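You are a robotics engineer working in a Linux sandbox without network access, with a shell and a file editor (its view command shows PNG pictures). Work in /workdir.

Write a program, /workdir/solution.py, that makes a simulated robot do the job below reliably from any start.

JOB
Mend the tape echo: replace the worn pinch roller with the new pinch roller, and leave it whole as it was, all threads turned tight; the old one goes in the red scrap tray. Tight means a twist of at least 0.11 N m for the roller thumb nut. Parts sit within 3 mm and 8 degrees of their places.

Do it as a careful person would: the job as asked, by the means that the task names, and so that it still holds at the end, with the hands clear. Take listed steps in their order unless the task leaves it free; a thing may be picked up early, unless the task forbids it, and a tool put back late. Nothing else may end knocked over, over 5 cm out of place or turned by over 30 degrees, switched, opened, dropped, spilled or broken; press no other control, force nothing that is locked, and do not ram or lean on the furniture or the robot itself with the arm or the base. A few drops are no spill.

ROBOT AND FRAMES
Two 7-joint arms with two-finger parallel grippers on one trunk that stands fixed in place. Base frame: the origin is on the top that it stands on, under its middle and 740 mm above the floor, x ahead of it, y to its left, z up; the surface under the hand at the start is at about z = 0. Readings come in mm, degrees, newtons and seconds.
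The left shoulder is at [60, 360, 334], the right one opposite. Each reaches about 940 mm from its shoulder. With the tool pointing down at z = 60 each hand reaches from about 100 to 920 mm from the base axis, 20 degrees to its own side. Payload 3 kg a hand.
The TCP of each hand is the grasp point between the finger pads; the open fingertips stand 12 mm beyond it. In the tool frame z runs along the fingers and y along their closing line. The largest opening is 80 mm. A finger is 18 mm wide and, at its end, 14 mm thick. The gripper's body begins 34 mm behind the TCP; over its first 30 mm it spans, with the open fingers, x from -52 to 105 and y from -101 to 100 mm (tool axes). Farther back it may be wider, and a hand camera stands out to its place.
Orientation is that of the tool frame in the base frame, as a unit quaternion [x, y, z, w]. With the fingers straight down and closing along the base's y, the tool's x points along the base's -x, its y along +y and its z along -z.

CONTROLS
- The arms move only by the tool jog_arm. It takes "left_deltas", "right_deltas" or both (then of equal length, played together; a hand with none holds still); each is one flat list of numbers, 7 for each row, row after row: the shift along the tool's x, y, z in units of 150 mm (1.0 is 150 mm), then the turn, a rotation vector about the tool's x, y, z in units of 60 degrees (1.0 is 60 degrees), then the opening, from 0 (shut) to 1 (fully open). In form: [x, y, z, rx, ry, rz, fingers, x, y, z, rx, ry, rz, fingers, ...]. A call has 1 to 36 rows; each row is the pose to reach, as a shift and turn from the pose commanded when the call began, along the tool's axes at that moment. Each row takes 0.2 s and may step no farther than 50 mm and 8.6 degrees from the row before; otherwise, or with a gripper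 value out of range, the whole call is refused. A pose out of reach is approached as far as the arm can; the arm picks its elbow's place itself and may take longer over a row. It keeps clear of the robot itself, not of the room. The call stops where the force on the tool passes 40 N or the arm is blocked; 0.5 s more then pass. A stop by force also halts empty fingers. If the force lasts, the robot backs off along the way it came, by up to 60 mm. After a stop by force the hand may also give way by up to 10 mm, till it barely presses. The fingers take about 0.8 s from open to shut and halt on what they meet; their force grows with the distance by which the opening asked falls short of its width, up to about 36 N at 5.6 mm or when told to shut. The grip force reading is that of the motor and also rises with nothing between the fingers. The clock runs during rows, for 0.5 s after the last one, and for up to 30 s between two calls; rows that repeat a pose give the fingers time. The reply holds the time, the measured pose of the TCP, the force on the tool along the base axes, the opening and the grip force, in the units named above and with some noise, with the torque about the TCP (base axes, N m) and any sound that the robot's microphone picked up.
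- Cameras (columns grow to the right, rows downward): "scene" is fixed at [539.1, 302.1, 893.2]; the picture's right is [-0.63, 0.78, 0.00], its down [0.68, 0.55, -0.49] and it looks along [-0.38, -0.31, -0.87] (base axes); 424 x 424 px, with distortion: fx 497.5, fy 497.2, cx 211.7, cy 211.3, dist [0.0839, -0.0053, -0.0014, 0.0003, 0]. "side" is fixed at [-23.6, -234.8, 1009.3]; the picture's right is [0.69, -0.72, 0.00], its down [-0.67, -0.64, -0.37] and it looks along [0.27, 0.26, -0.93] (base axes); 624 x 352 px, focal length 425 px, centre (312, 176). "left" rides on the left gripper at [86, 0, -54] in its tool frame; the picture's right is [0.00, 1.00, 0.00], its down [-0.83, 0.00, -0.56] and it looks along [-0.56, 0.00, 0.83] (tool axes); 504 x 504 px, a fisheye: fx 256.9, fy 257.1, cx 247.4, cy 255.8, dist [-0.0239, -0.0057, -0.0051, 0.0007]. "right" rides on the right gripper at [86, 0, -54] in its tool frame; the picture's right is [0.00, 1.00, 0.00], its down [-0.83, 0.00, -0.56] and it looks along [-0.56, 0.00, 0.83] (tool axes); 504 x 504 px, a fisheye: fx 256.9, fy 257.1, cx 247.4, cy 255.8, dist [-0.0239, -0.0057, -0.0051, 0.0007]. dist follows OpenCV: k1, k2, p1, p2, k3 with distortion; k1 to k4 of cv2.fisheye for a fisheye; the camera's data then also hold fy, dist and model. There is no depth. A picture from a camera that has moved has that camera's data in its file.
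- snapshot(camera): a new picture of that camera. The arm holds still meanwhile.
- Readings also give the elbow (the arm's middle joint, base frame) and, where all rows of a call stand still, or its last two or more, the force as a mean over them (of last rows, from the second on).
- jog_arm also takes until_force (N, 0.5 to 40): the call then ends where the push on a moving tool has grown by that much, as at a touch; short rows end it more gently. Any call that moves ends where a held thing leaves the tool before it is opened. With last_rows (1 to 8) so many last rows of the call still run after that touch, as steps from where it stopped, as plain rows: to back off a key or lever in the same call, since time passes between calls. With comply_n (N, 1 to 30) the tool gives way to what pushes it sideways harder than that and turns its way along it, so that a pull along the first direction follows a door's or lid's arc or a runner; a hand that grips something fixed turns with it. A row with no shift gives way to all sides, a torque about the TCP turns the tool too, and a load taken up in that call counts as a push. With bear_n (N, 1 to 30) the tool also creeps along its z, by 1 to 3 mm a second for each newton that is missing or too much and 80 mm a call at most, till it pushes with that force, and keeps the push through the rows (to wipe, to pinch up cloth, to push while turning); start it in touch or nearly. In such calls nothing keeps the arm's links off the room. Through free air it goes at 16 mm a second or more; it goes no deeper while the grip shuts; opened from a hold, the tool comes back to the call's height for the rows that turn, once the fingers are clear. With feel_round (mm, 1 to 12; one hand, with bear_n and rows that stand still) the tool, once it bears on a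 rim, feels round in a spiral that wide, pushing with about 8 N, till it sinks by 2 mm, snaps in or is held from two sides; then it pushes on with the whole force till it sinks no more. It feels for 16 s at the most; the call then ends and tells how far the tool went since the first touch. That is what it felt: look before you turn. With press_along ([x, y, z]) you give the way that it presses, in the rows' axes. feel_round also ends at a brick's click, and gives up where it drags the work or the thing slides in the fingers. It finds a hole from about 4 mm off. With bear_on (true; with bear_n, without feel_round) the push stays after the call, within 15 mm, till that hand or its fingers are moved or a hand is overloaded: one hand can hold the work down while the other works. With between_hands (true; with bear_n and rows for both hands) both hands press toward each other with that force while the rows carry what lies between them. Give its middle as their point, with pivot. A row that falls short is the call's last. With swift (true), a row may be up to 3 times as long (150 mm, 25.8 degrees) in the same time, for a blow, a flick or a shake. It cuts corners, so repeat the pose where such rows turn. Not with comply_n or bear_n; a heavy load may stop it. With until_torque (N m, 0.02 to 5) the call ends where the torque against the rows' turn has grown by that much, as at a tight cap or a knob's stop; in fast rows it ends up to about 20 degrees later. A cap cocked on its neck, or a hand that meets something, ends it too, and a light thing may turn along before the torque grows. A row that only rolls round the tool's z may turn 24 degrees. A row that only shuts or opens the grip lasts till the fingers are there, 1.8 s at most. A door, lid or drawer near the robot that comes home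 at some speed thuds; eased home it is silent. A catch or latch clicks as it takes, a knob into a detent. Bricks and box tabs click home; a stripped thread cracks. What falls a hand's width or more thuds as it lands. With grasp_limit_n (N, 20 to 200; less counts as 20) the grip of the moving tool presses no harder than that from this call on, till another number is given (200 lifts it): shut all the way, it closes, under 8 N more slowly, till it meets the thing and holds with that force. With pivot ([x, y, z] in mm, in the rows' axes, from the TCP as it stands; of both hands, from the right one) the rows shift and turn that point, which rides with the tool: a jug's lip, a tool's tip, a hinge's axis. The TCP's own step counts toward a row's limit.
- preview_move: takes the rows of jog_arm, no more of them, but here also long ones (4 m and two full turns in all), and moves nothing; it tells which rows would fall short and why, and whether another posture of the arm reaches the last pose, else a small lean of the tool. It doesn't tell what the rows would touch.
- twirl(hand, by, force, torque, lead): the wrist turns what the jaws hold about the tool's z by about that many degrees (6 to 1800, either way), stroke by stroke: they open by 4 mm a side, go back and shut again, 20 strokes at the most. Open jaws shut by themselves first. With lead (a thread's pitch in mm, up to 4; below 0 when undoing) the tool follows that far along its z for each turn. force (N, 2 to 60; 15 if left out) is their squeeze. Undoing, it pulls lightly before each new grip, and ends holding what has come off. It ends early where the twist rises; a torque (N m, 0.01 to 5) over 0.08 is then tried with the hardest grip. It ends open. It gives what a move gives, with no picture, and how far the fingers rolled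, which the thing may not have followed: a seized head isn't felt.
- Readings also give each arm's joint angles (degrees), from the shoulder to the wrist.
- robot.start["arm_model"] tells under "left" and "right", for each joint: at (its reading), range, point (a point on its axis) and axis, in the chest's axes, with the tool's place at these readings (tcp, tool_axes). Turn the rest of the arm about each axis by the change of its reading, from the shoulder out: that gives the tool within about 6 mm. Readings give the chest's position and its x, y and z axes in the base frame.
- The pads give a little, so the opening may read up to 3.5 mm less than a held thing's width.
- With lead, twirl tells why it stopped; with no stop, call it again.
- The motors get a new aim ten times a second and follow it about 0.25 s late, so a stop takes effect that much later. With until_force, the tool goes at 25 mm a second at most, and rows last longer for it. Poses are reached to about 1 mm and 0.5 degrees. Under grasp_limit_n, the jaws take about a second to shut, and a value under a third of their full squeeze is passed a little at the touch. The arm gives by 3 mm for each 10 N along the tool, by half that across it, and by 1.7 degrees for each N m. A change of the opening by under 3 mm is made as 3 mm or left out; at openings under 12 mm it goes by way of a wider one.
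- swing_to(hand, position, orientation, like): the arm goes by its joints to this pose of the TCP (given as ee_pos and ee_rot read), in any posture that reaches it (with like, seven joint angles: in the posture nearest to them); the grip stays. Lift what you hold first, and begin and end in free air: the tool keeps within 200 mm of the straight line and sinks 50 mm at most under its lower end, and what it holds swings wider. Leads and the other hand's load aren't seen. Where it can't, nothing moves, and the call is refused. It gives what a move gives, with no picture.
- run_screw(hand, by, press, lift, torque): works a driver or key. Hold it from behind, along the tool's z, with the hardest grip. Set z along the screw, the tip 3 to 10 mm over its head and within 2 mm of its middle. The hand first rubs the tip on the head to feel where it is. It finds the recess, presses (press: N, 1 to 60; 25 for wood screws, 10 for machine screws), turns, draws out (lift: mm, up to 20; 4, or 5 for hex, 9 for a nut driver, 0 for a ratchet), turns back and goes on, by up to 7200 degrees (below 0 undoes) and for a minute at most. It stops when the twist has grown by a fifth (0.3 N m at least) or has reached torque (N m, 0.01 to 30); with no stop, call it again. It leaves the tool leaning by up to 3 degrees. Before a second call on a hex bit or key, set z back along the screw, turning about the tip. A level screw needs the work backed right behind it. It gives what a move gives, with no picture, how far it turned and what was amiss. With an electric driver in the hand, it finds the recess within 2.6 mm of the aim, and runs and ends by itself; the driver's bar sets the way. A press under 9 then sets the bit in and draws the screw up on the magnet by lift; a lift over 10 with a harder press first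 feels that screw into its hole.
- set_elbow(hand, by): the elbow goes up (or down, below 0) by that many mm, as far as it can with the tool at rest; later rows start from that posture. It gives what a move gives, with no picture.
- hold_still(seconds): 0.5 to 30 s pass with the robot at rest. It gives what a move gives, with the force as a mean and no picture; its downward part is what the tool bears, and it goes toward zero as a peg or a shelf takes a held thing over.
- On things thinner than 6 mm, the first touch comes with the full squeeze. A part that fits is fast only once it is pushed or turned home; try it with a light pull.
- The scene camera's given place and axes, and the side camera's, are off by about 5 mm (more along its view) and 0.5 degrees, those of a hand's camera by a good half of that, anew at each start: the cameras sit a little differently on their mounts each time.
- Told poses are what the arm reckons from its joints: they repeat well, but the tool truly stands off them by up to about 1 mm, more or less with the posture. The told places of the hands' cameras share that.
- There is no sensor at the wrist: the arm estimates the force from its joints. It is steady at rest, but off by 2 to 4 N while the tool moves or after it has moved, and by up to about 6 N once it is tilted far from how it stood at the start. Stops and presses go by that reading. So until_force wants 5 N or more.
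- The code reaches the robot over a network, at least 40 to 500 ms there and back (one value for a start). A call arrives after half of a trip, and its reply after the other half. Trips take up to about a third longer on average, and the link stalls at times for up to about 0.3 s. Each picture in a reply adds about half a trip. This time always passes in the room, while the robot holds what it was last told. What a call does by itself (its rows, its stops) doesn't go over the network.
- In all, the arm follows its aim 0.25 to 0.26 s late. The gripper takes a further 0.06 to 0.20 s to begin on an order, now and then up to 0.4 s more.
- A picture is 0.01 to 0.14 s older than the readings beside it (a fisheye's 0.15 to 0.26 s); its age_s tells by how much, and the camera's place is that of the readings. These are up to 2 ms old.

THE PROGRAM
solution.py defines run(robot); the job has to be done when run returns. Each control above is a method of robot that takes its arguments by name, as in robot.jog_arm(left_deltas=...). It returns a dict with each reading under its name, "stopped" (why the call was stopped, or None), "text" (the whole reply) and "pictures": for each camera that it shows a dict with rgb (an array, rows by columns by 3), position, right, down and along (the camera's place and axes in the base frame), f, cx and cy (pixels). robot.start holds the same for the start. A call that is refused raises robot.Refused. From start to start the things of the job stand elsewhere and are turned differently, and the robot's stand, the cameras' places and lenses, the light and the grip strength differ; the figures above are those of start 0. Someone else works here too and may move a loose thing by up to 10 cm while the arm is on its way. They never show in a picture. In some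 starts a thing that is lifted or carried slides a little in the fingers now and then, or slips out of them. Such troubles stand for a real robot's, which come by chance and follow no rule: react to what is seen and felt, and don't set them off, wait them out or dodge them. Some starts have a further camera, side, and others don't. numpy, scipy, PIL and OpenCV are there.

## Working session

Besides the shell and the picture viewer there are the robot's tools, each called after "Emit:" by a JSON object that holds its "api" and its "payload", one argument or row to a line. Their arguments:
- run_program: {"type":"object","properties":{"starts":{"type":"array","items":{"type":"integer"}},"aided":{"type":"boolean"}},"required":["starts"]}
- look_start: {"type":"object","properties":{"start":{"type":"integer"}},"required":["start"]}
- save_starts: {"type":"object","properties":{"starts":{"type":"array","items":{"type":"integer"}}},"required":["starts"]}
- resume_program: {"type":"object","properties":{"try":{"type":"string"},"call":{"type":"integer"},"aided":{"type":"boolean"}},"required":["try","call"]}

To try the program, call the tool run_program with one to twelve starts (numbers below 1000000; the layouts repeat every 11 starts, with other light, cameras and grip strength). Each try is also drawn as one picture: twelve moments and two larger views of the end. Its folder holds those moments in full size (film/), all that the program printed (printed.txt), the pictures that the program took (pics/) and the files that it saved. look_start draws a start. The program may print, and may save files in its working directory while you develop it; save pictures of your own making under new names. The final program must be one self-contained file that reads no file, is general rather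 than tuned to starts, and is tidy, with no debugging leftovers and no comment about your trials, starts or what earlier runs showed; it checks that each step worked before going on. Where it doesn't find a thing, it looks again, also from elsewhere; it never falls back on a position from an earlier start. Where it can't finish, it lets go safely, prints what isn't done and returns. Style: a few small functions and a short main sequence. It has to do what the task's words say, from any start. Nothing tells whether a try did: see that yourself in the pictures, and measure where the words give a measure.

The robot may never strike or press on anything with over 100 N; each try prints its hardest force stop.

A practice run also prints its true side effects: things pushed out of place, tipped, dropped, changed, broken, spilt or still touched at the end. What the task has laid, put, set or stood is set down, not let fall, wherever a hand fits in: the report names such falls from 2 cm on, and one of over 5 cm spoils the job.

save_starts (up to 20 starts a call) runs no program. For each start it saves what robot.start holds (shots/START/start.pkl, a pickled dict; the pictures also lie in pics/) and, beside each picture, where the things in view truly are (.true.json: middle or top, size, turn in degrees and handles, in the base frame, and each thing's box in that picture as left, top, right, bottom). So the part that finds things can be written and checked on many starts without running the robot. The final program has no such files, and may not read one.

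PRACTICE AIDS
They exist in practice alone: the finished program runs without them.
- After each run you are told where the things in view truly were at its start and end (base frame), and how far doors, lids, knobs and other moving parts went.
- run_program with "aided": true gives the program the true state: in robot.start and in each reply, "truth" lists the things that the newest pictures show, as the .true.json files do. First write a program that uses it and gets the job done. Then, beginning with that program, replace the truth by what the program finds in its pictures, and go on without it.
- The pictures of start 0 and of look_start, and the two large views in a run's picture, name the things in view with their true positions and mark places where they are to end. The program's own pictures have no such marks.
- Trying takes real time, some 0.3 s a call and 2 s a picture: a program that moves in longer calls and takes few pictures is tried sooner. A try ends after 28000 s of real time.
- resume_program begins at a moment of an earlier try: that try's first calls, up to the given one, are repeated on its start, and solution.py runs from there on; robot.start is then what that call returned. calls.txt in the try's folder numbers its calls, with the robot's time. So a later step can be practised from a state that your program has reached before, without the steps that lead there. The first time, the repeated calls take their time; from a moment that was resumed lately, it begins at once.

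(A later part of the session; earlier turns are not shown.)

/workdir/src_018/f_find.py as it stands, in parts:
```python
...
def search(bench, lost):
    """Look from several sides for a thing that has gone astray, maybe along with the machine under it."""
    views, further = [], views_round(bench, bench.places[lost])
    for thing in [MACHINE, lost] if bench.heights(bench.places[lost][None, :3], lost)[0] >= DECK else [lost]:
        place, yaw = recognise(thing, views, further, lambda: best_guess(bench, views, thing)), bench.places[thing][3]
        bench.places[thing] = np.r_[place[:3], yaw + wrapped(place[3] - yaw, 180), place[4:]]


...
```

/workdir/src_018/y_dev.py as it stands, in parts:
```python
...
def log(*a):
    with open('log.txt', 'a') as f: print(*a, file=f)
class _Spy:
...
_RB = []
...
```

```bash
cd /workdir && grep  "LEG\|SEARCH\|take>grip\|left the tool\|  M \|T hood" runs/019_start98/log.txt | sed -n '10,90p' | cut -c1-250
```

```text
      M hood 1 views 845 score 0.91 [ 294.2 -164.7   62.    22.2    0.     0. ] err [ 0.2  0.3 -1.   0.2] tilt 0 0.3s
25 t63 take>grip jog_a l {'left_deltas': 2} [ 294.  -164.4  136.9] y11.9 p-0.1 op 21.2 g 29.6 F [0.7, 0.8, 1.8] q [ 17  32  50 120 -35  44 101] {'heard': 'pop'} 
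      T hood [294.0, -164.0, 101.0] yaw -68.0 tilt 0 [62.0, 139.0]
26 t65 deliver>put>travel jog_a l {'left_deltas': 5} [ 293.3 -164.1  202.5] y11.9 p-0.1 op 0.0 g 21.5 F [0.0, 0.6, 0.8] q [ 11  25  58 120 -28  50  97]  stopped in row 5 (left hand): the held thing left the tool; the commanded pose is now the measure
      T hood [294.0, -165.0, 102.0] yaw -68.0 tilt 0 [63.0, 140.0]
   SEARCH hood [ 293.3 -164.1    0.    21.7    0.     0. ]
      M tape echo 3 views 30000 score 0.49 [ 282.9 -169.1    0.    21.3    0.     0. ] err [-6.  -1.6  0.  -0.7] tilt 0  <<<< 4.6s
      M tape echo 4 views 30000 score 0.49 [ 282.9 -169.1    0.    21.3    0.     0. ] err [-6.1 -1.6  0.  -0.7] tilt 0  <<<< 6.5s
      M tape echo 5 views 30000 score 0.50 [ 288.8 -167.     0.    22.     0.     0. ] err [-0.2  0.5  0.   0. ] tilt 0 7.9s
      M hood 5 views 60000 score 0.65 [ 277.2 -156.    68.1   30.7   34.8  -85.3] err [-16.8   9.    4.1   8.7] tilt 0  <<<< 43.2s
      M hood 5 views 3000 score 0.33 [ 294.5 -157.7  100.    22.3    0.     0. ] err [ 0.5  7.3 36.   0.3] tilt 0  <<<< 2.3s
      M hood 5 views 3000 score 0.49 [ 299.7 -160.3   71.3   34.8   12.8   -4.3] err [ 5.7  4.7  7.3 12.8] tilt 0  <<<< 2.4s
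      M hood 5 views 3000 score 0.56 [ 278.8 -168.6   66.1   24.4   32.3  -81.4] err [-15.2  -3.6   2.1   2.4] tilt 0  <<<< 2.4s
      M hood 5 views 3000 score 0.55 [ 285.7 -164.9   62.3  -63.5 -140.9  -64. ] err [ -8.3   0.1  -1.7 -85.5] tilt 0  <<<< 2.5s
      M hood 5 views 1 score 0.75 [ 278.8 -168.6   66.1   24.4   32.3  -81.4] err [-15.2  -3.6   2.1   2.4] tilt 0  <<<< 0.2s
   LEG hood aside left cost 2.57 [ 244.4 -182.2  107.8 -160.   -15. ] [ 355.  -310.    78.4 -144.    30. ] [ 355.  -310.     0.    24.4    0.     0. ] 8.1s
      M hood 1 views 845 score 0.78 [ 284.  -158.8   66.1   20.1   37.2  -84.9] err [-10.    6.2   2.1  -1.9] tilt 0  <<<< 0.3s
   LEG hood aside left cost 2.86 [ 250.1 -173.6  104.5 -156.   -15. ] [ 385.  -295.    78.4 -132.    30. ] [ 385.  -295.     0.    20.1    0.     0. ] 8.5s
      M hood 1 views 845 score 0.78 [ 288.7 -155.5   66.1   28.9   39.2  -85.4] err [-5.3  9.5  2.1  6.9] tilt 0  <<<< 0.3s
      T hood [295.0, -165.0, 102.0] yaw -68.0 tilt 0 [63.0, 140.0]
      T hood [295.0, -165.0, 102.0] yaw -68.0 tilt 0 [63.0, 141.0]
      T hood [295.0, -165.0, 102.0] yaw -68.0 tilt 0 [63.0, 140.0]
   SEARCH hood [ 288.7 -155.5   66.1   28.9   39.2  -85.4]
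      M tape echo 3 views 30000 score 0.46 [ 289.6 -167.6    0.    21.5    0.     0. ] err [ 0.6 -0.1  0.  -0.5] tilt 0 4.8s
      M tape echo 4 views 30000 score 0.46 [ 289.6 -167.8    0.    21.6    0.     0. ] err [ 0.7 -0.2  0.  -0.4] tilt 0 6.0s
      M tape echo 5 views 30000 score 0.50 [ 290.  -166.7    0.    22.2    0.     0. ] err [1.  0.8 0.  0.2] tilt 0 7.8s
      M hood 5 views 60000 score 0.70 [ 300.3 -163.9   69.4  108.1  -81.3  -31.7] err [ 5.3  1.1  5.4 86.1] tilt 0  <<<< 42.3s
      M hood 5 views 3000 score 0.37 [ 306.7 -162.4   68.    38.4    0.     0. ] err [11.7  2.6  4.  16.4] tilt 0  <<<< 2.2s
      M hood 5 views 3000 score 0.59 [ 298.7 -163.1   71.4   21.2    6.9   -9.6] err [ 3.7  1.9  7.4 -0.8] tilt 0  <<<< 2.3s
      M hood 5 views 3000 score 0.56 [ 295.9 -167.3   64.5  204.2  -30.5   82.7] err [   0.9   -2.3    0.5 -177.8] tilt 0 2.3s
      M hood 5 views 3000 score 0.52 [ 303.1 -157.3   65.   129.6 -133.6  -72.7] err [  8.1   7.7   1.  107.6] tilt 0  <<<< 2.3s
      M hood 5 views 1 score 0.65 [ 298.7 -163.1   71.4   21.2    6.9   -9.6] err [ 3.7  1.9  7.4 -0.8] tilt 0  <<<< 0.2s
   LEG hood aside left cost 0.95 [ 292.6 -167.5  145.6 -144.     0. ] [ 385. -295.   75. -144.    0.] [ 385.  -295.     0.    21.2    0.     0. ] 8.6s
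      M hood 1 views 845 score 0.62 [ 301.4 -162.7   71.4   17.6   11.7   -1.4] err [ 6.4  2.3  7.4 -4.4] tilt 0  <<<< 0.3s
107 t259 take>grip jog_a l {'left_deltas': 2} [ 300.8 -170.2  152.1] y-143.9 p-0.1 op 0.0 g 23.8 F [0.9, 1.9, 1.1] q [ 43  22  23 120 -13  40 -69]  
      T hood [294.0, -165.0, 102.0] yaw -68.0 tilt 0 [63.0, 140.0]
      T hood [295.0, -165.0, 102.0] yaw -68.0 tilt 0 [63.0, 140.0]
   SEARCH hood [ 301.4 -162.7   71.4   17.6   11.7   -1.4]
      M tape echo 3 views 30000 score 0.47 [ 291.5 -166.4    0.    22.3    0.     0. ] err [2.6 1.1 0.  0.3] tilt 0 4.7s
      M tape echo 4 views 30000 score 0.47 [ 291.6 -166.4    0.    22.3    0.     0. ] err [2.6 1.1 0.  0.3] tilt 0 6.1s
      M tape echo 5 views 30000 score 0.51 [ 290.8 -166.5    0.    22.3    0.     0. ] err [1.9 1.  0.  0.3] tilt 0 8.6s
      M hood 5 views 60000 score 0.71 [ 277.4 -173.8   74.2  -68.7   38.5  -89.5] err [-17.6  -8.8  10.2 -90.7] tilt 0  <<<< 48.3s
      M hood 5 views 3000 score 0.32 [ 295.  -177.2  100.  -157.1    0.     0. ] err [  -0.   -12.2   36.  -179.1] tilt 0  <<<< 2.6s
      M hood 5 views 3000 score 0.42 [ 296.  -174.8   74.8 -164.3  -13.9   -1.7] err [  1.   -9.8  10.8 173.7] tilt 0  <<<< 2.5s
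      M hood 5 views 3000 score 0.58 [ 281.1 -168.5   65.5   23.7   32.8  -81.6] err [-13.9  -3.5   1.5   1.7] tilt 0  <<<< 2.4s
      M hood 5 views 3000 score 0.52 [ 288.2 -174.6   69.2  -66.5  136.6   51. ] err [ -6.8  -9.6   5.2 -88.5] tilt 0  <<<< 2.5s
      M hood 5 views 1 score 0.71 [ 281.1 -168.5   65.5   23.7   32.8  -81.6] err [-13.9  -3.5   1.5   1.7] tilt 0  <<<< 0.2s
   LEG hood aside left cost 2.63 [ 246.8 -182.3  107.  -160.   -15. ] [ 355.  -310.    78.4 -144.    30. ] [ 355.  -310.     0.    23.7    0.     0. ] 8.7s
      M hood 1 views 845 score 0.81 [ 282.5 -163.2   65.5   26.6   26.8  -79.1] err [-12.5   1.8   1.5   4.6] tilt 0  <<<< 0.4s
      T hood [296.0, -163.0, 103.0] yaw -69.0 tilt 3 [62.0, 144.0]
144 t350 take>grip jog_a l {'left_deltas': 2} [ 246.9 -174.5  110.1] y-160.0 p-15.2 op 0.0 g 23.4 F [-1.9, -0.2, 0.1] q [ 47  27  27 121 -41  44 -56]  
      T hood [296.0, -163.0, 104.0] yaw -69.0 tilt 3 [62.0, 145.0]
      T hood [295.0, -165.0, 102.0] yaw -69.0 tilt 0 [63.0, 140.0]
   SEARCH hood [ 282.5 -163.2   65.5   26.6   26.8  -79.1]
      M tape echo 3 views 30000 score 0.48 [ 288.9 -167.6    0.    21.7    0.     0. ] err [-0.1 -0.1  0.  -0.3] tilt 0 5.1s
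      M tape echo 4 views 30000 score 0.48 [ 288.9 -167.6    0.    21.7    0.     0. ] err [-0.  -0.1  0.  -0.3] tilt 0 6.7s
      M tape echo 5 views 30000 score 0.48 [ 288.8 -167.6    0.    21.7    0.     0. ] err [-0.1 -0.1  0.  -0.3] tilt 0 9.1s
      M tape echo 6 views 30000 score 0.56 [ 289.  -167.2    0.    22.     0.     0. ] err [ 0.   0.3  0.  -0. ] tilt 0 10.5s
      M hood 6 views 60000 score 0.64 [ 299.1 -174.5   73.5   21.    87.8   33.2] err [ 4.1 -9.5  9.5  0. ] tilt 0  <<<< 66.0s
      M hood 6 views 3000 score 0.36 [ 303.3 -182.5   68.    21.5    0.     0. ] err [  8.3 -17.5   4.    0.5] tilt 0  <<<< 3.0s
      M hood 6 views 3000 score 0.47 [ 300.4 -175.1   77.6  202.7  -17.5   -7.3] err [   5.4  -10.1   13.6 -178.3] tilt 0  <<<< 3.0s
      M hood 6 views 3000 score 0.52 [ 285.8 -174.8   65.4   21.6   32.3  -82.5] err [-9.2 -9.8  1.4  0.6] tilt 0  <<<< 2.9s
      M hood 6 views 3000 score 0.50 [ 287.3 -174.9   68.6  -63.   134.2   55.8] err [ -7.7  -9.9   4.6 -84. ] tilt 0  <<<< 3.0s
      M hood 6 views 1 score 0.65 [ 285.8 -174.8   65.4   21.6   32.3  -82.5] err [-9.2 -9.8  1.4  0.6] tilt 0  <<<< 0.3s
   LEG hood aside left cost 2.64 [ 251.3 -188.3  106.4 -160.   -15. ] [ 355.  -310.    78.4 -144.    30. ] [ 355.  -310.     0.    21.6    0.     0. ] 9.6s
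      M hood 1 views 845 score 0.80 [ 283.7 -166.9   65.4   26.4   25.7  -77.7] err [-11.3  -1.9   1.4   5.4] tilt 0  <<<< 0.3s
   LEG hood aside left cost 3.51 [ 248.9 -178.4  110.8 -160.   -15. ] [ 355.  -310.    78.4 -144.    30. ] [ 355.  -310.     0.    26.4    0.     0. ] 9.0s
      M hood 1 views 845 score 0.84 [ 283.8 -160.1   65.4   18.    28.1  -78.8] err [-11.2   4.9   1.4  -3. ] tilt 0  <<<< 0.3s
      T hood [300.0, -162.0, 103.0] yaw -69.0 tilt 5 [62.0, 145.0]
190 t468 take>grip jog_a l {'left_deltas': 2} [ 249.4 -172.6  109.5] y-160.3 p-15.0 op 0.0 g 23.8 F [-0.4, 0.9, 0.7] q [ 46  27  27 121 -41  43 -57]  
   SEARCH hood [ 283.8 -160.1   65.4   18.    28.1  -78.8]
      M tape echo 3 views 30000 score 0.46 [ 289.8 -168.4    0.    21.8    0.     0. ] err [ 0.9 -0.9  0.  -0.2] tilt 0 4.6s
      M tape echo 4 views 30000 score 0.47 [ 287.7 -167.9    0.    21.3    0.     0. ] err [-1.3 -0.4  0.  -0.7] tilt 0 6.0s
      M tape echo 5 views 30000 score 0.51 [ 288.6 -167.7    0.    22.     0.     0. ] err [-0.3 -0.2  0.  -0. ] tilt 0 7.7s
      M hood 5 views 60000 score 0.66 [ 292.  -179.8   76.5  -72.1   31.6  -77. ] err [ -8.  -17.8  11.5 -93.1] tilt 5  <<<< 46.3s
      M hood 5 views 3000 score 0.35 [ 311.9 -168.6   72.   -72.9    0.     0. ] err [ 11.9  -6.6   7.  -93.9] tilt 5  <<<< 2.5s
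      M hood 5 views 3000 score 0.47 [ 306.6 -173.5   75.9 -158.7  -15.5    1.3] err [   6.6  -11.5   10.9 -179.7] tilt 5  <<<< 2.5s
      M hood 5 views 3000 score 0.51 [ 304.9 -185.8   77.6   17.1   96.2   32.9] err [  4.9 -23.8  12.6  -3.9] tilt 5  <<<< 2.5s
      M hood 5 views 3000 score 0.52 [ 288.2 -173.8   63.8  -78.   151.1   21.9] err [-11.8 -11.8  -1.2 -99. ] tilt 5  <<<< 2.6s
      M hood 5 views 1 score 0.61 [ 288.2 -173.8   63.8  -78.   151.1   21.9] err [-11.8 -11.8  -1.2 -99. ] tilt 5  <<<< 0.2s
   LEG hood aside left cost 5.32 [ 242.4 -163.9  129.3  -84.   -15. ] [ 355.  -310.    78.4 -132.    30. ] [ 355. -310.    0.  102.    0.    0.] 8.7s
```

```bash
cd /workdir && sed -n '280,400p' runs/019_start103/log.txt | grep -v preview | cut -c1-400 | sed -e "s/'hand'.*//; s/ q \[[^]]*\]//" | head -75
```

```text
   LEG thumb nut seat right cost 0.04 [341.7  34.   85.5  16.    0. ] [264.4   0.4 114.5  16.    0. ] [264.4   0.4 101.   15.    0.    0. ] 0.2s
182 t490 take>reach>travel jog_a r {'right_deltas': 2} [263.8   0.9 144.7] y28.0 p0.1 op 37.4 g 0.2 F [1.9, -0.8, 0.7]  
183 t491 take>reach>travel jog_a r {'right_deltas': 5} [342.1  34.5 144.7] y16.0 p-0.1 op 37.4 g 0.1 F [0.2, -1.4, 0.4]  
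184 t494 take>reach>lower jog_a r {'right_deltas': 7, 'until_force': 12} [341.8  34.1 112.4] y16.0 p-0.0 op 37.4 g 0.0 F [0.1, -0.4, 0.4]  
185 snap right take>find>find ('find', 'thumb nut', array([341.7,  34. ,  72. ,  15.5,   0. ,   0. ]), array([264.4,   0.4,   0. ,  15. ,   0. ,   0. ]))
      M thumb nut 1 views 169 score 0.80 [341.8  34.2  72.   15.5   0.    0. ] err [-0.2  0.2  0.   0. ] tilt 0 0.1s
186 t495 take>reach>lower jog_a r {'right_deltas': 1, 'until_force': 12} [341.8  33.8 112.5] y16.0 p-0.0 op 37.4 g 0.1 F [0.2, -0.5, 0.4]  
187 t497 take>lower jog_a r {'right_deltas': 6, 'until_force': 12} [341.   33.9  85. ] y16.1 p-0.0 op 37.4 g 0.1 F [0.9, -0.5, 0.4]  
188 t499 take>grip jog_a r {'right_deltas': 2} [341.1  33.6  85.1] y16.1 p0.2 op 23.5 g 32.9 F [0.0, 0.2, 0.7]  
189 t500 deliver>put>travel jog_a r {'right_deltas': 1} [342.   33.5  98.9] y16.0 p-0.0 op 23.5 g 32.6 F [0.3, -0.8, -0.6]  
      T thumb nut [343.0, 34.0, 92.0] yaw 106.0 tilt 0 [86.0, 98.0]
190 t502 deliver>put>travel jog_a r {'right_deltas': 6} [264.5   0.8 137.8] y16.0 p-0.2 op 23.5 g 33.1 F [1.3, 0.0, -0.2]  
      T thumb nut [266.0, 1.0, 131.0] yaw 106.0 tilt 0 [125.0, 137.0]
191 snap right put>aimed>find>find ('find', 'tape echo', array([264.4,   0.4,   0. ,  15. ,   0. ,   0. ]), array([264.4,   0.4,   0. ,  15. ,   0. ,   0. ]))
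      M tape echo 1 views 845 score 0.81 [264.2   0.5   0.   14.9   0.    0. ] err [-1.4 -0.   0.  -0.1] tilt 0 0.2s
192 t503 deliver>put>travel jog_a r {'right_deltas': 1} [264.9   1.  137.9] y16.0 p-0.2 op 23.5 g 33.1 F [1.4, 0.0, -0.2]  
193 t505 deliver>put>travel jog_a r {'right_deltas': 2} [263.6   0.3 137.9] y16.0 p-0.2 op 23.5 g 32.9 F [1.1, -0.1, -0.1]  
      T thumb nut [265.0, 1.0, 131.0] yaw 106.0 tilt 0 [125.0, 137.0]
194 t507 put>slide_on>set_down>lower jog_a r {'right_deltas': 14, 'until_force': 6} [264.1   0.3 120. ] y16.0 p0.1 op 23.5 g 32.6 F [1.3, -0.1, 1.2]  stopped in row 9 (right hand): the force on the tool changed by as much as was asked; the commanded pose now lies on the row's line, as far 
      T thumb nut [266.0, 1.0, 113.0] yaw 106.0 tilt 0 [107.0, 119.0]
195 t508 put>slide_on>set_down>lower jog_a r {'right_deltas': 6, 'until_force': 6} [264.1   0.3 120. ] y16.0 p0.1 op 23.5 g 33.0 F [0.9, 0.3, 1.8]  stopped in row 2 (right hand): the force on the tool changed by as much as was asked; the commanded pose now lies on the row's line, as far 
196 t570 deliver>put>screw_tight>tighten twirl r {'by': 1800, 'lead': 1.0, 'force': 20, 'torque': 0.16} [266.    0.5 117. ] y-34.8 p-0.2 op 37.7 g 0.2 F [1.3, -0.5, 0.6] {'fingers rolled': 950.0} 
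      T thumb nut [266.0, 1.0, 110.0] yaw -125.0 tilt 0 [104.0, 116.0]
197 t631 deliver>put>screw_tight>tighten twirl r {'by': 1800, 'lead': 1.0, 'force': 20, 'torque': 0.16} [265.1   1.  112.8] y-34.6 p0.1 op 37.7 g 0.0 F [0.9, 0.9, 0.7] {'fingers rolled': 900.0} 
      T thumb nut [266.0, 1.0, 108.0] yaw 55.0 tilt 0 [102.0, 114.0]
198 t667 deliver>put>screw_tight>tighten twirl r {'by': 1800, 'lead': 1.0, 'force': 20, 'torque': 0.16} [265.2   0.9 114.1] y84.2 p1.1 op 24.7 g 18.1 F [-1.1, -1.4, 4.9] {'fingers rolled': 287.0} the force on the tool passed its limit at 99 N (the readings are from after the stop); the commanded pose is now the measured one
      T new roller [265.0, 0.0, 84.0] yaw 126.0 tilt 0 [76.0, 92.0]
      T washer [266.0, 0.0, 96.0] yaw -97.0 tilt 0 [92.0, 100.0]
      T thumb nut [266.0, 0.0, 107.0] yaw 121.0 tilt 0 [101.0, 113.0]
199 t679 deliver>put>screw_tight>tighten twirl r {'by': 1800, 'lead': 1.0, 'force': 20, 'torque': 0.16} [265.4   0.9 113.9] y70.1 p0.7 op 38.8 g 0.1 F [-0.1, -0.1, -0.3] {'fingers rolled': 12.0} the twist at the wrist rose to the torque asked for
      T thumb nut [266.0, 0.0, 107.0] yaw 114.0 tilt 0 [101.0, 113.0]
200 t692 deliver>put>screw_tight>tighten twirl r {'by': 40, 'lead': 1.0, 'force': 20, 'torque': 0.16} [265.5   1.  113.7] y66.2 p0.7 op 37.7 g 0.1 F [0.9, -0.2, 1.5] {'fingers rolled': 2.0} the twist at the wrist rose to the torque asked for
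      T thumb nut [266.0, 0.0, 107.0] yaw 111.0 tilt 0 [101.0, 113.0]
201 t693 deliver>let_go>grip jog_a r {'right_deltas': 2} [265.5   1.  113.7] y66.2 p0.7 op 37.7 g 0.0 F [0.8, -0.3, 1.4]  
202 t695 deliver>let_go jog_a r {'right_deltas': 3} [264.7   0.5 140.6] y66.2 p0.8 op 37.7 g 0.1 F [1.4, 0.7, -1.2]  
203 t696 deliver>let_go>lift_elbow set_e r {'by': 300} [264.8   0.6 140.4] y66.2 p0.7 op 37.7 g 0.3 F [1.5, 0.6, -1.1]  
204 snap right deliver>find>find ('find', 'thumb nut', array([265.5,   1. , 101. ,  15. ,   0. ,   0. ]), array([264.2,   0.5,   0. ,  14.9,   0. ,   0. ]))
      M thumb nut 1 views 169 score 0.76 [265.2  -0.  101.   15.    0.    0. ] err [-0.8 -0.   0.   0. ] tilt 0 0.1s
   LEG hood seat right cost 0.12 [ 399.9 -129.9   75.    16.     0. ] [270.    2.  137.   15.5   0. ] [270.    2.   62.   14.9   0.    0. ] 7.0s
206 t705 take>reach>travel jog_a r {'right_deltas': 1} [265.9   0.8 145. ] y66.2 p0.8 op 37.7 g 0.2 F [0.3, -0.2, -1.1]  
207 t707 take>reach>travel jog_a r {'right_deltas': 10} [ 400.8 -129.3  144.8] y16.3 p0.0 op 37.7 g 0.0 F [0.4, 2.2, 0.2]  
208 t710 take>reach>lower jog_a r {'right_deltas': 9, 'until_force': 12} [ 399.9 -129.9  103.7] y16.0 p-0.1 op 37.7 g 0.1 F [1.1, 0.0, 0.3]  
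209 snap right take>find>find ('find', 'hood', array([ 399.9, -129.9,    0. ,   15.4,    0. ,    0. ]), array([264.2,   0.5,   0. ,  14.9,   0. ,   0. ]))
      M hood 1 views 845 score 1.08 [ 400.1 -130.1    0.    15.5    0.     0. ] err [-0.9 -0.1  0.   0.5] tilt 0 0.3s
210 t712 take>reach>lower jog_a r {'right_deltas': 1, 'until_force': 12} [ 400.  -129.9  104. ] y16.0 p-0.0 op 37.7 g 0.0 F [1.5, 0.0, 0.4]  
211 t714 take>lower jog_a r {'right_deltas': 6, 'until_force': 12} [ 400.6 -129.8   75.2] y16.0 p0.0 op 37.7 g 0.0 F [0.2, -0.7, 1.0]  
212 t715 take>grip jog_a r {'right_deltas': 2} [ 400.3 -129.7   75.3] y16.0 p0.0 op 21.2 g 33.3 F [-0.9, 0.4, 2.5]  
      T hood [401.0, -130.0, 39.0] yaw -75.0 tilt 0 [0.0, 77.0]
213 t717 deliver>put>travel jog_a r {'right_deltas': 6} [ 399.7 -129.7  150.8] y16.0 p-0.1 op 21.2 g 33.0 F [0.4, 0.8, -1.7]  
      T hood [400.0, -130.0, 113.0] yaw -79.0 tilt 0 [75.0, 152.0]
214 t720 deliver>put>travel jog_a r {'right_deltas': 12} [269.6   2.  202.3] y15.9 p0.1 op 21.2 g 33.2 F [3.1, 0.4, 0.0]  
      T hood [270.0, 2.0, 165.0] yaw -79.0 tilt 0 [126.0, 203.0]
215 snap right put>aimed>find>find ('find', 'tape echo', array([264.2,   0.5,   0. ,  14.9,   0. ,   0. ]), array([264.2,   0.5,   0. ,  14.9,   0. ,   0. ]))
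      T hood [270.0, 2.0, 164.0] yaw -80.0 tilt 0 [126.0, 203.0]
      M tape echo 1 views 845 score 0.50 [264.    0.1   0.   14.2   0.    0. ] err [-1.6 -0.5  0.  -0.8] tilt 0 0.3s
216 t722 deliver>put>travel jog_a r {'right_deltas': 1} [269.6   2.  202.1] y15.4 p0.3 op 21.2 g 33.0 F [2.3, 0.2, 0.7]  
217 t724 deliver>put>travel jog_a r {'right_deltas': 4} [269.7   1.4 201.6] y14.9 p0.1 op 21.2 g 32.8 F [2.5, -0.9, -0.6]  
      T hood [271.0, 1.0, 164.0] yaw -80.0 tilt 0 [125.0, 203.0]
218 t729 put>snap_on>set_down>lower jog_a r {'right_deltas': 22, 'until_force': 6} [269.7   1.6 148.1] y14.8 p0.1 op 21.2 g 33.5 F [1.4, 0.4, 0.6]  
      T hood [271.0, 2.0, 110.0] yaw -80.0 tilt 0 [72.0, 149.0]
219 t730 put>snap_on>set_down>lower jog_a r {'right_deltas': 8, 'until_force': 6} [269.9   0.9 144.2] y14.8 p0.1 op 21.2 g 33.2 F [0.8, -0.6, 1.6]  stopped in row 4 (right hand): the force on the tool changed by as much as was asked; the commanded pose now lies on the row's line, as far 
      T hood [271.0, 1.0, 106.0] yaw -80.0 tilt 0 [68.0, 145.0]
220 t732 put>snap_on>set_down>lower jog_a r {'right_deltas': 7, 'until_force': 6} [270.2   1.4 144.1] y14.9 p-0.3 op 21.2 g 33.1 F [1.5, 0.0, 0.7]  stopped in row 2 (right hand): the force on the tool changed by as much as was asked; the commanded pose now lies on the row's line, as far 
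221 t734 deliver>put>snap_on>press jog_a r {'right_deltas': 8, 'bear_n': 30, 'comply_n': 3} [270.5   1.6 143.7] y15.1 p0.2 op 21.2 g 32.7 F [2.3, -0.8, 28.2]  
      T hood [271.0, 2.0, 106.0] yaw -80.0 tilt 0 [68.0, 145.0]
222 t737 deliver>put>snap_on>press jog_a r {'right_deltas': 10, 'bear_n': 2, 'comply_n': 3} [268.7  -1.1 143.9] y14.0 p-0.9 op 21.2 g 32.9 F [3.6, 1.5, 1.2]  
      T hood [269.0, -1.0, 107.0] yaw -81.0 tilt 1 [68.0, 146.0]
223 t738 deliver>put>snap_on jog_a r {'right_deltas': 1} [269.7   1.1 151.4] y14.4 p-0.6 op 21.2 g 33.1 F [0.5, 0.0, -1.5]  
      T hood [270.0, 2.0, 114.0] yaw -81.0 tilt 1 [75.0, 153.0]
224 t740 put>snap_on>set_down>lower jog_a r {'right_deltas': 10, 'until_force': 6} [269.7   1.5 144. ] y15.4 p-0.1 op 21.2 g 33.3 F [1.0, -0.7, 2.3]  stopped in row 5 (right hand): the force on the tool changed by as much as was asked; the commanded pose now lies on the row's line, as far 
      T hood [271.0, 2.0, 107.0] yaw -80.0 tilt 0 [68.0, 145.0]
225 t741 put>snap_on>set_down>lower jog_a r {'right_deltas': 7, 'until_force': 6} [270.2   1.7 143.7] y16.1 p-0.2 op 21.2 g 33.0 F [0.6, -0.3, 1.6]  stopped in row 3 (right hand): the force on the tool changed by as much as was asked; the commanded pose now lies on the row's line, as far 
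      T hood [271.0, 2.0, 106.0] yaw -79.0 tilt 0 [68.0, 145.0]
226 t744 deliver>put>snap_on>press jog_a r {'right_deltas': 8, 'bear_n': 30, 'comply_n': 3} [269.8   2.8 142.4] y16.4 p0.4 op 21.2 g 33.3 F [-0.3, -1.8, 26.2]  
      T hood [270.0, 3.0, 106.0] yaw -79.0 tilt 0 [68.0, 145.0]
```

```bash
cd /workdir && cat > tmp/tw.py <<'E'
import glob,re,sys
for f in sorted(glob.glob('/workdir/runs/%s/log.txt'%sys.argv[1])):
    s=''; z=None
    for l in open(f):
        m=re.search(r'\} \[\s*(\S+)\s+(\S+)\s+(\S+?)\s*\]',l)
        if ' twirl ' in l:
            r=re.search(r"rolled': (\S+?)[,}]",l); F=re.search(r'limit at (\d+)',l)
            if 'twirl' not in prev: s+='  %s[%s]'%('OFF' if 'unscrew' in l else 'ON',z)
            s+=' %s:%s%s'%(r and r[1][:-2],m[3],' F%s!!'%F[1] if F else 'T' if 'twist' in l else '')
        if m and ' t' in l[:6]: z=m[3]; prev=l
    if 'ON' in s: print(f.split('/')[-2][:3],f.split('start')[-1][:3].strip('/'),s)
E
python tmp/tw.py "01[2-9]_*"; grep -h "passed its limit" runs/01[2-9]_*/log.txt | sed -E 's/^[0-9]+ t[0-9]+ ([^ ]+) .*limit at ([0-9]+) N.*/\1 \2/' | sort | uniq -c | sort -k3 -n -r | head -30
```

```text
012 34   OFF[114.7] -951:117.2 -900:119.5 -360:125.9  ON[119.8] 1000:116.6 900:112.9 275:113.6T 2:113.4T
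012 35   OFF[114.9] -1010:117.2 -900:119.7 -360:124.9  ON[121.4] 930:118.4 900:115.4 326:113.5T 2:113.3T
012 36   OFF[114.2] -771:115.7 -900:118.3 -550:125.1  ON[119.9] 1170:115.4 900:113.3 64:113.3T 2:113.2T
012 37   OFF[114.7] -1001:118.2 -890:121.1 -360:127.2  ON[121.1] 950:118.3 900:115.5 301:114.1T 1:114.T
012 38   OFF[114.9] -741:117.4 -910:119.5 -530:125.9  ON[120.8] 1020:118.8 900:117.6 223:116.1T 2:115.9T
012 39   OFF[114.1] -751:117.4 -900:120. -540:126.6  ON[119.4] 1200:114.5 890:112.5 94:112.6T 2:112.6T
012 41   OFF[114.9] -771:116.6 -710:118.5 -720:124.5  ON[120.7] 1190:117.5 900:116.2 56:115.6T 2:115.4T
012 42   OFF[114.7] -761:116.4 -720:118. -720:124.8  ON[119.9] 1200:116.2 900:114. 56:114.6T 2:114.4T
012 44   OFF[114.2] -930:116.9 -900:119.8 -360:126.2  ON[119.7] 1010:116.3 900:114.1 274:113.1T 2:113.T
012 45   OFF[114.3] -951:117.7 -900:120.5 -360:126.2  ON[120.2] 960:118.4 900:115.5 289:114.8T 2:114.5T
013 46   OFF[115.4] -1011:117.5 -900:120.9 -360:126.9  ON[120.7] 930:117. 910:113.6 311:111.9T 2:112.1T
013 47   OFF[114.3] -991:116.6 -900:119.2 -360:124.7  ON[119.9] 1170:116.9 900:114.6 64:114.3T 2:114.2T
013 49   OFF[114.6] -751:116.5 -900:118.4 -530:124.4  ON[119.8] 1030:116.7 900:114.2 223:113.3T 2:113.1T
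013 50   OFF[114.3] -751:116.3 -900:118.4 -540:124.7  ON[120.5] 1020:119.6 900:118. 223:117.7T  OFF[114.5] -841:116.3 -900:117.9 -540:123.6  ON[118.7] 1100:116.7 900:115.2 150:114.4T 2:114.2T
013 51   OFF[114.2] -741:116.8 -720:118.3 -720:125.7  ON[120.2] 1190:116.6 900:113.9 64:113.8T 2:113.7T
013 52   OFF[114.7] -761:116.7 -900:118.5 -540:124.6  ON[120.4] 1190:116.9 900:116. 56:115.5T 2:115.2T
013 53   OFF[114.4] -771:116.2 -900:118.2 -540:124.5  ON[120.9] 1200:119.3 900:116.7 56:115.9T 1:115.7T
013 55   OFF[114.5] -567:116.5 -719:118. -727:119.4 -210:125.4  ON[120.6] 1020:118. 900:114.9 224:114.6T 1:114.5T
013 56   OFF[114.7] -781:116.4 -720:118.2 -720:124.2  ON[119.7] 1040:118.4 900:117.1 223:116.9T 2:116.7T
013 57   OFF[114.9] -1011:117.7 -720:119.8 -540:125.8  ON[120.4] 940:118. 900:115. 301:115.1T 2:114.9T
015 58   OFF[115.] -771:117.2 -760:118.6 -720:125.7  ON[122.2] 0:122.3 F40!! 1170:117.3 900:114.8 301:114.5T 2:114.3T
015 59   OFF[114.9] -1001:118.7 -900:121.6 -350:127.9  ON[120.1] 950:117.1 900:113.7 261:112.3T 2:112.5T
015 61   OFF[114.7] -930:117. -720:119.3 -540:124.9  ON[119.8] 1020:117.1 900:114.7 223:113.5T 2:113.3T
015 62   OFF[114.2] -741:117. -900:119.2 -540:125.2  ON[120.5] 1010:119.2 900:117.4 249:117.1T 2:116.9T
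015 63   OFF[114.4] -761:116.3 -900:118.2 -540:124.9  ON[119.8] 1150:118.4 940:115.9 101:115.6T 2:115.4T
015 65   OFF[114.6] -771:116. -900:118.2 -720:125.6  ON[120.4] 1040:118.5 900:117.2 223:117.1T 2:116.8T
015 66   OFF[114.6] -567:116. -941:117.9 -720:124.6  ON[119.9] 1020:118. 900:116.4 224:116.2T 2:115.8T
015 68   OFF[114.6] -1011:118.1 -900:122.1 -360:127.3  ON[121.2] 940:118.9 900:115.3 326:114.5T 2:114.2T
015 69   OFF[114.4] -771:117.4 -900:120.4 -540:127.3  ON[120.7] 1180:116.8 900:114.1 63:113.9T 0:113.8T
016 75   OFF[114.5] -402:115.3 -514:116.5 -566:117.6 -580:119.4 -683:127.  ON[120.3] 1200:118.9 900:117.5 64:117.1T 2:117.T
016 77   OFF[114.3] -930:117.7 -890:120.7 -540:126.7  ON[120.2] 1080:118.4 930:115.8 149:115.7T 2:115.5T
017 84   OFF[114.4] -741:115.8 -900:118.6 -540:125.5  ON[120.1] 1190:117.7 900:115.4 56:114.7T 1:114.5T
017 91   OFF[114.4] -771:116.7 -900:119. -550:125.1  ON[119.7] 1110:115.9 590:114.2 449:113.T 2:112.9T
019 100   OFF[114.5] -781:116.8 -900:122. -540:128.4  ON[120.4] 1030:117.2 900:113.9 223:112.4T 2:112.1T
019 102   OFF[114.7] -771:117.5 -900:119.9 -540:126.9  ON[120.5] 1170:118. 900:116.3 64:115.8T 2:115.7T
019 103   OFF[114.8] -1001:118.5 -900:121.4 -350:128.6  ON[120.] 950:117. 900:112.8 287:114.1 F99!! 12:113.9T 2:113.7T
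019 105   OFF[114.1] -791:116.7 -694:119.4 -740:126.1  ON[120.] 980:117.7 940:115.5 223:114.8T 2:114.7T
019 96   OFF[114.3] -761:116. -720:117.7 -720:124.3  ON[120.5] 1190:115.6 890:111.9 63:112.4T 0:112.4T
      1 deliver>put>screw_tight>tighten 99
      1 put>put>set_down>lower 81
      1 put>slide_on>press 74
      1 put>snap_on>press 65
      1 put>snap_on>press 61
      1 put>set_down>lower 56
      1 take>lower 54
      1 put>slide_on>press 54
      1 put>snap_on>press 48
      3 take>lower 45
      1 take>lower 43
      1 take>reach>lower 42
      7 take>lower 40
      3 put>slide_on>set_down>lower 40
      2 put>snap_on>press 40
      2 put>snap_on>lower 40
      2 put>set_down>lower 40
      1 take>grip 40
      1 put>screw_tight>tighten 40
      1 deliver>put>slide_on>press 40
```

```bash
cd /workdir && sed -n '194,200p' runs/019_start103/calls.txt; cat > tmp/probe_tw.py <<'E'

def run(robot):
    rb = _Spy(robot); _RB.append(rb)
    st = robot.start
    print({k: v for k, v in st.items() if k.startswith('right')})
    if RAISE:
        r = rb.jog_arm(right_deltas=[0, 0, -RAISE / 150, 0, 0, 0, st['right_opening'] / 80] * 2)
    for by in 1800, 40:
        r = rb.twirl(hand='right', by=by, lead=1.0, force=20, torque=0.16)
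        print(r['text'][:900])
E
(cat src/[a-h]_*.py src/y_dev.py tmp/probe_tw.py; echo "RAISE = 0") > solution.py
```

```text
194 507.4 s jog_arm
195 508.5 s jog_arm
196 569.6 s twirl
197 630.9 s twirl
198 667.3 s twirl
199 679.4 s twirl
200 692.0 s twirl
```

Emit:
{"api": "resume_program", "payload": {
  "try": "019_start103",
  "call": 197,
  "aided": true
}}

```text
start 103: the program ran to its end; ended at 659 s after 2 calls; force stops 1, the hardest at 40 N; side effects: none; picture: runs/020_start103/film.png
truly, at the start (base frame, mm): tape echo middle [270.0, 69.0, 55.0], turned -75.0 degrees; new pinch roller middle [173.0, -266.0, 8.0], turned -114.0 degrees; green roller hood middle [272.0, 2.0, 101.0], turned -75.0 degrees; red scrap tray inside top [254.0, 391.0, 4.0], turned -103.0 degrees; tape echo leaflet middle [590.0, 159.0, 133.0], turned -85.0 degrees; duct tape middle [570.0, -330.0, 24.0], turned -105.0 degrees; pen pot middle [560.0, 520.0, 49.0], turned -71.0 degrees; enamel mug middle [400.0, -400.0, 40.0], turned -102.0 degrees
truly, at the end (base frame, mm): tape echo middle [270.0, 69.0, 55.0], turned -75.0 degrees; new pinch roller middle [266.0, 0.0, 84.0], turned 153.0 degrees; white roller washer middle [266.0, 0.0, 96.0], turned -81.0 degrees; roller thumb nut middle [266.0, 1.0, 107.0], turned -165.0 degrees; green roller hood middle [401.0, -130.0, 38.0], turned -75.0 degrees; worn pinch roller middle [257.0, 391.0, 12.0], turned -74.0 degrees; red scrap tray inside top [254.0, 392.0, 4.0], turned -103.0 degrees; tape echo leaflet middle [590.0, 159.0, 133.0], turned -85.0 degrees; red scrap tray middle [254.0, 392.0, 18.0], turned -103.0 degrees; enamel mug middle [400.0, -400.0, 40.0], turned -102.0 degrees
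{'right_ee_pos': [265.2, 0.7, 112.9], 'right_ee_rot': [0.297, 0.955, 0.004, 0.002], 'right_wrist_force': [0.9, 0.9, 0.7], 'right_mean force': [0.97, 0.93, 0.73], 'right_ft_torque': [0.0, 0.11, -0.09], 'right_opening': 37.7, 'right_finger_force': 0.0, 'right_joint angles': [34.4, 4.4, 25.0, 153.8, -5.2, 21.8, 98.8], 'right_elbow': [122.0, -275.9, 643.0]}
time: 652.7
left_ee_pos: [339.9, 389.0, 619.8]
left_ee_rot: [0.002, 1.0, 0.0, 0.001]
left_wrist_force: [-1.0, 1.8, -0.3]
left_ft_torque: [0.16, 0.11, -0.09]
left_opening: 51.2
left_finger_force: 0.1
left_joint angles: [-0.5, -41.1, -2.8, 112.5, -1.9, 108.5, -3.4]
left_elbow: [-85.1, 363.0, 626.0]
right_ee_pos: [265.6, 0.5, 113.1]
right_ee_rot: [0.954, -0.298, -0.002, -0.006]
right_wrist_force: [0.2, -1.0, 3.4]
right_ft_torque: [-0.13, 0.06, 0.02]
right_opening: 24.0
right_finger_force: 7.9
right_joint angles: [18.7, 5.1, 39.8, 153.9, -8.0, 21.7, -79.5]
right_elbow: [130.0, -280.9, 643.0]
chest position: [-0.1, 0.2, 333.9]
chest axes: [[1.0, 0.0, 0.0], [0.0, 1.0, 0.0], [0.0, 0.0, 1.0]]
head pan, tilt: [9.3, 60.7]
stops so far: 1, the hardest at 40 N
stopped: the force on the tool passed its limit at 40 N (the readings are from after the stop); the commanded pose is now the measured one
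fi
time: 658.6
left_ee_pos: [339.9, 389.0, 619.8]
left_ee_rot: [0.002, 1.0, 0.0, 0.001]
left_wrist_force: [-1.0, 1.8, -0.2]
left_mean force: [-0.93, 1.68, -0.27]
left_ft_torque: [0.16, 0.11, -0.09]
left_opening: 51.2
left_finger_force: 0.0
left_joint angles: [-0.5, -41.1, -2.8, 112.5, -1.9, 108.5, -3.4]
left_elbow: [-85.1, 363.0, 626.0]
right_ee_pos: [265.4, 0.4, 112.9]
right_ee_rot: [0.795, -0.606, -0.003, -0.005]
right_wrist_force: [0.9, 0.6, 0.5]
right_mean force: [0.88, 0.63, 0.47]
right_ft_torque: [-0.02, 0.13, 0.03]
right_opening: 37.7
right_finger_force: 0.0
right_joint angles: [22.9, 4.9, 35.9, 153.9, -7.0, 21.7, -40.3]
right_elbow: [127.0, -279.1, 643.0]
chest position: [-0.1, 0.2, 333.9]
chest axes: [[1.0, 0.0, 0.0], [0.0, 1.0, 0.0], [0.0, 0.0, 1.0]]
head pan, tilt: [9.3, 60.7]
stops so far: 1, the hardest at 40 N
fingers rolled: 40.0
strokes: 1
```

```bash
cd /workdir && cut -c1-330 runs/020_start103/log.txt | grep -v "^   "; sed -i "s/    print({k: v.*//; s/        print(r\['text'\]\[:900\])/        print(r['right_ee_pos'], r['fingers rolled'], r['stopped'])/" tmp/probe_tw.py; (cat src/[a-h]_*.py src/y_dev.py tmp/probe_tw.py; echo "RAISE = 4") > solution.py
```

```text
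1 t653  twirl r {'by': 1800, 'lead': 1.0, 'force': 20, 'torque': 0.16} [265.6   0.5 113.1] y145.3 p0.4 op 24.0 g 7.9 F [0.2, -1.0, 3.4] q [ 19   5  40 154  -8  22 -80] {'fingers rolled': 180.0} the force on the tool passed its limit at 40 N (the readings are from after the stop); the commanded pose is now the measured one
2 t659  twirl r {'by': 40, 'lead': 1.0, 'force': 20, 'torque': 0.16} [265.4   0.4 112.9] y105.4 p0.6 op 37.7 g 0.0 F [0.9, 0.6, 0.5] q [ 23   5  36 154  -7  22 -40] {'fingers rolled': 40.0} 
```

Emit:
{"api": "resume_program", "payload": {
  "try": "019_start103",
  "call": 197,
  "aided": true
}}

```text
start 103: the program ran to its end; ended at 680 s after 3 calls; force stops 0; side effects: none; picture: runs/021_start103/film.png
truly, at the start (base frame, mm): tape echo middle [270.0, 69.0, 55.0], turned -75.0 degrees; new pinch roller middle [173.0, -266.0, 8.0], turned -114.0 degrees; green roller hood middle [272.0, 2.0, 101.0], turned -75.0 degrees; red scrap tray inside top [254.0, 391.0, 4.0], turned -103.0 degrees; tape echo leaflet middle [590.0, 159.0, 133.0], turned -85.0 degrees; duct tape middle [570.0, -330.0, 24.0], turned -105.0 degrees; pen pot middle [560.0, 520.0, 49.0], turned -71.0 degrees; enamel mug middle [400.0, -400.0, 40.0], turned -102.0 degrees
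truly, at the end (base frame, mm): tape echo middle [270.0, 69.0, 55.0], turned -75.0 degrees; new pinch roller middle [266.0, 0.0, 84.0], turned 154.0 degrees; white roller washer middle [265.0, 1.0, 96.0], turned -72.0 degrees; roller thumb nut middle [266.0, 1.0, 107.0], turned 108.0 degrees; green roller hood middle [401.0, -130.0, 38.0], turned -75.0 degrees; worn pinch roller middle [257.0, 391.0, 12.0], turned -74.0 degrees; red scrap tray inside top [254.0, 392.0, 4.0], turned -103.0 degrees; tape echo leaflet middle [590.0, 159.0, 133.0], turned -85.0 degrees; red scrap tray middle [254.0, 392.0, 18.0], turned -103.0 degrees; enamel mug middle [400.0, -400.0, 40.0], turned -102.0 degrees
[265.4, 0.9, 116.7] 301.0 the twist at the wrist rose to the torque asked for
[265.4, 0.9, 116.5] 2.0 the twist at the wrist rose to the torque asked for
```

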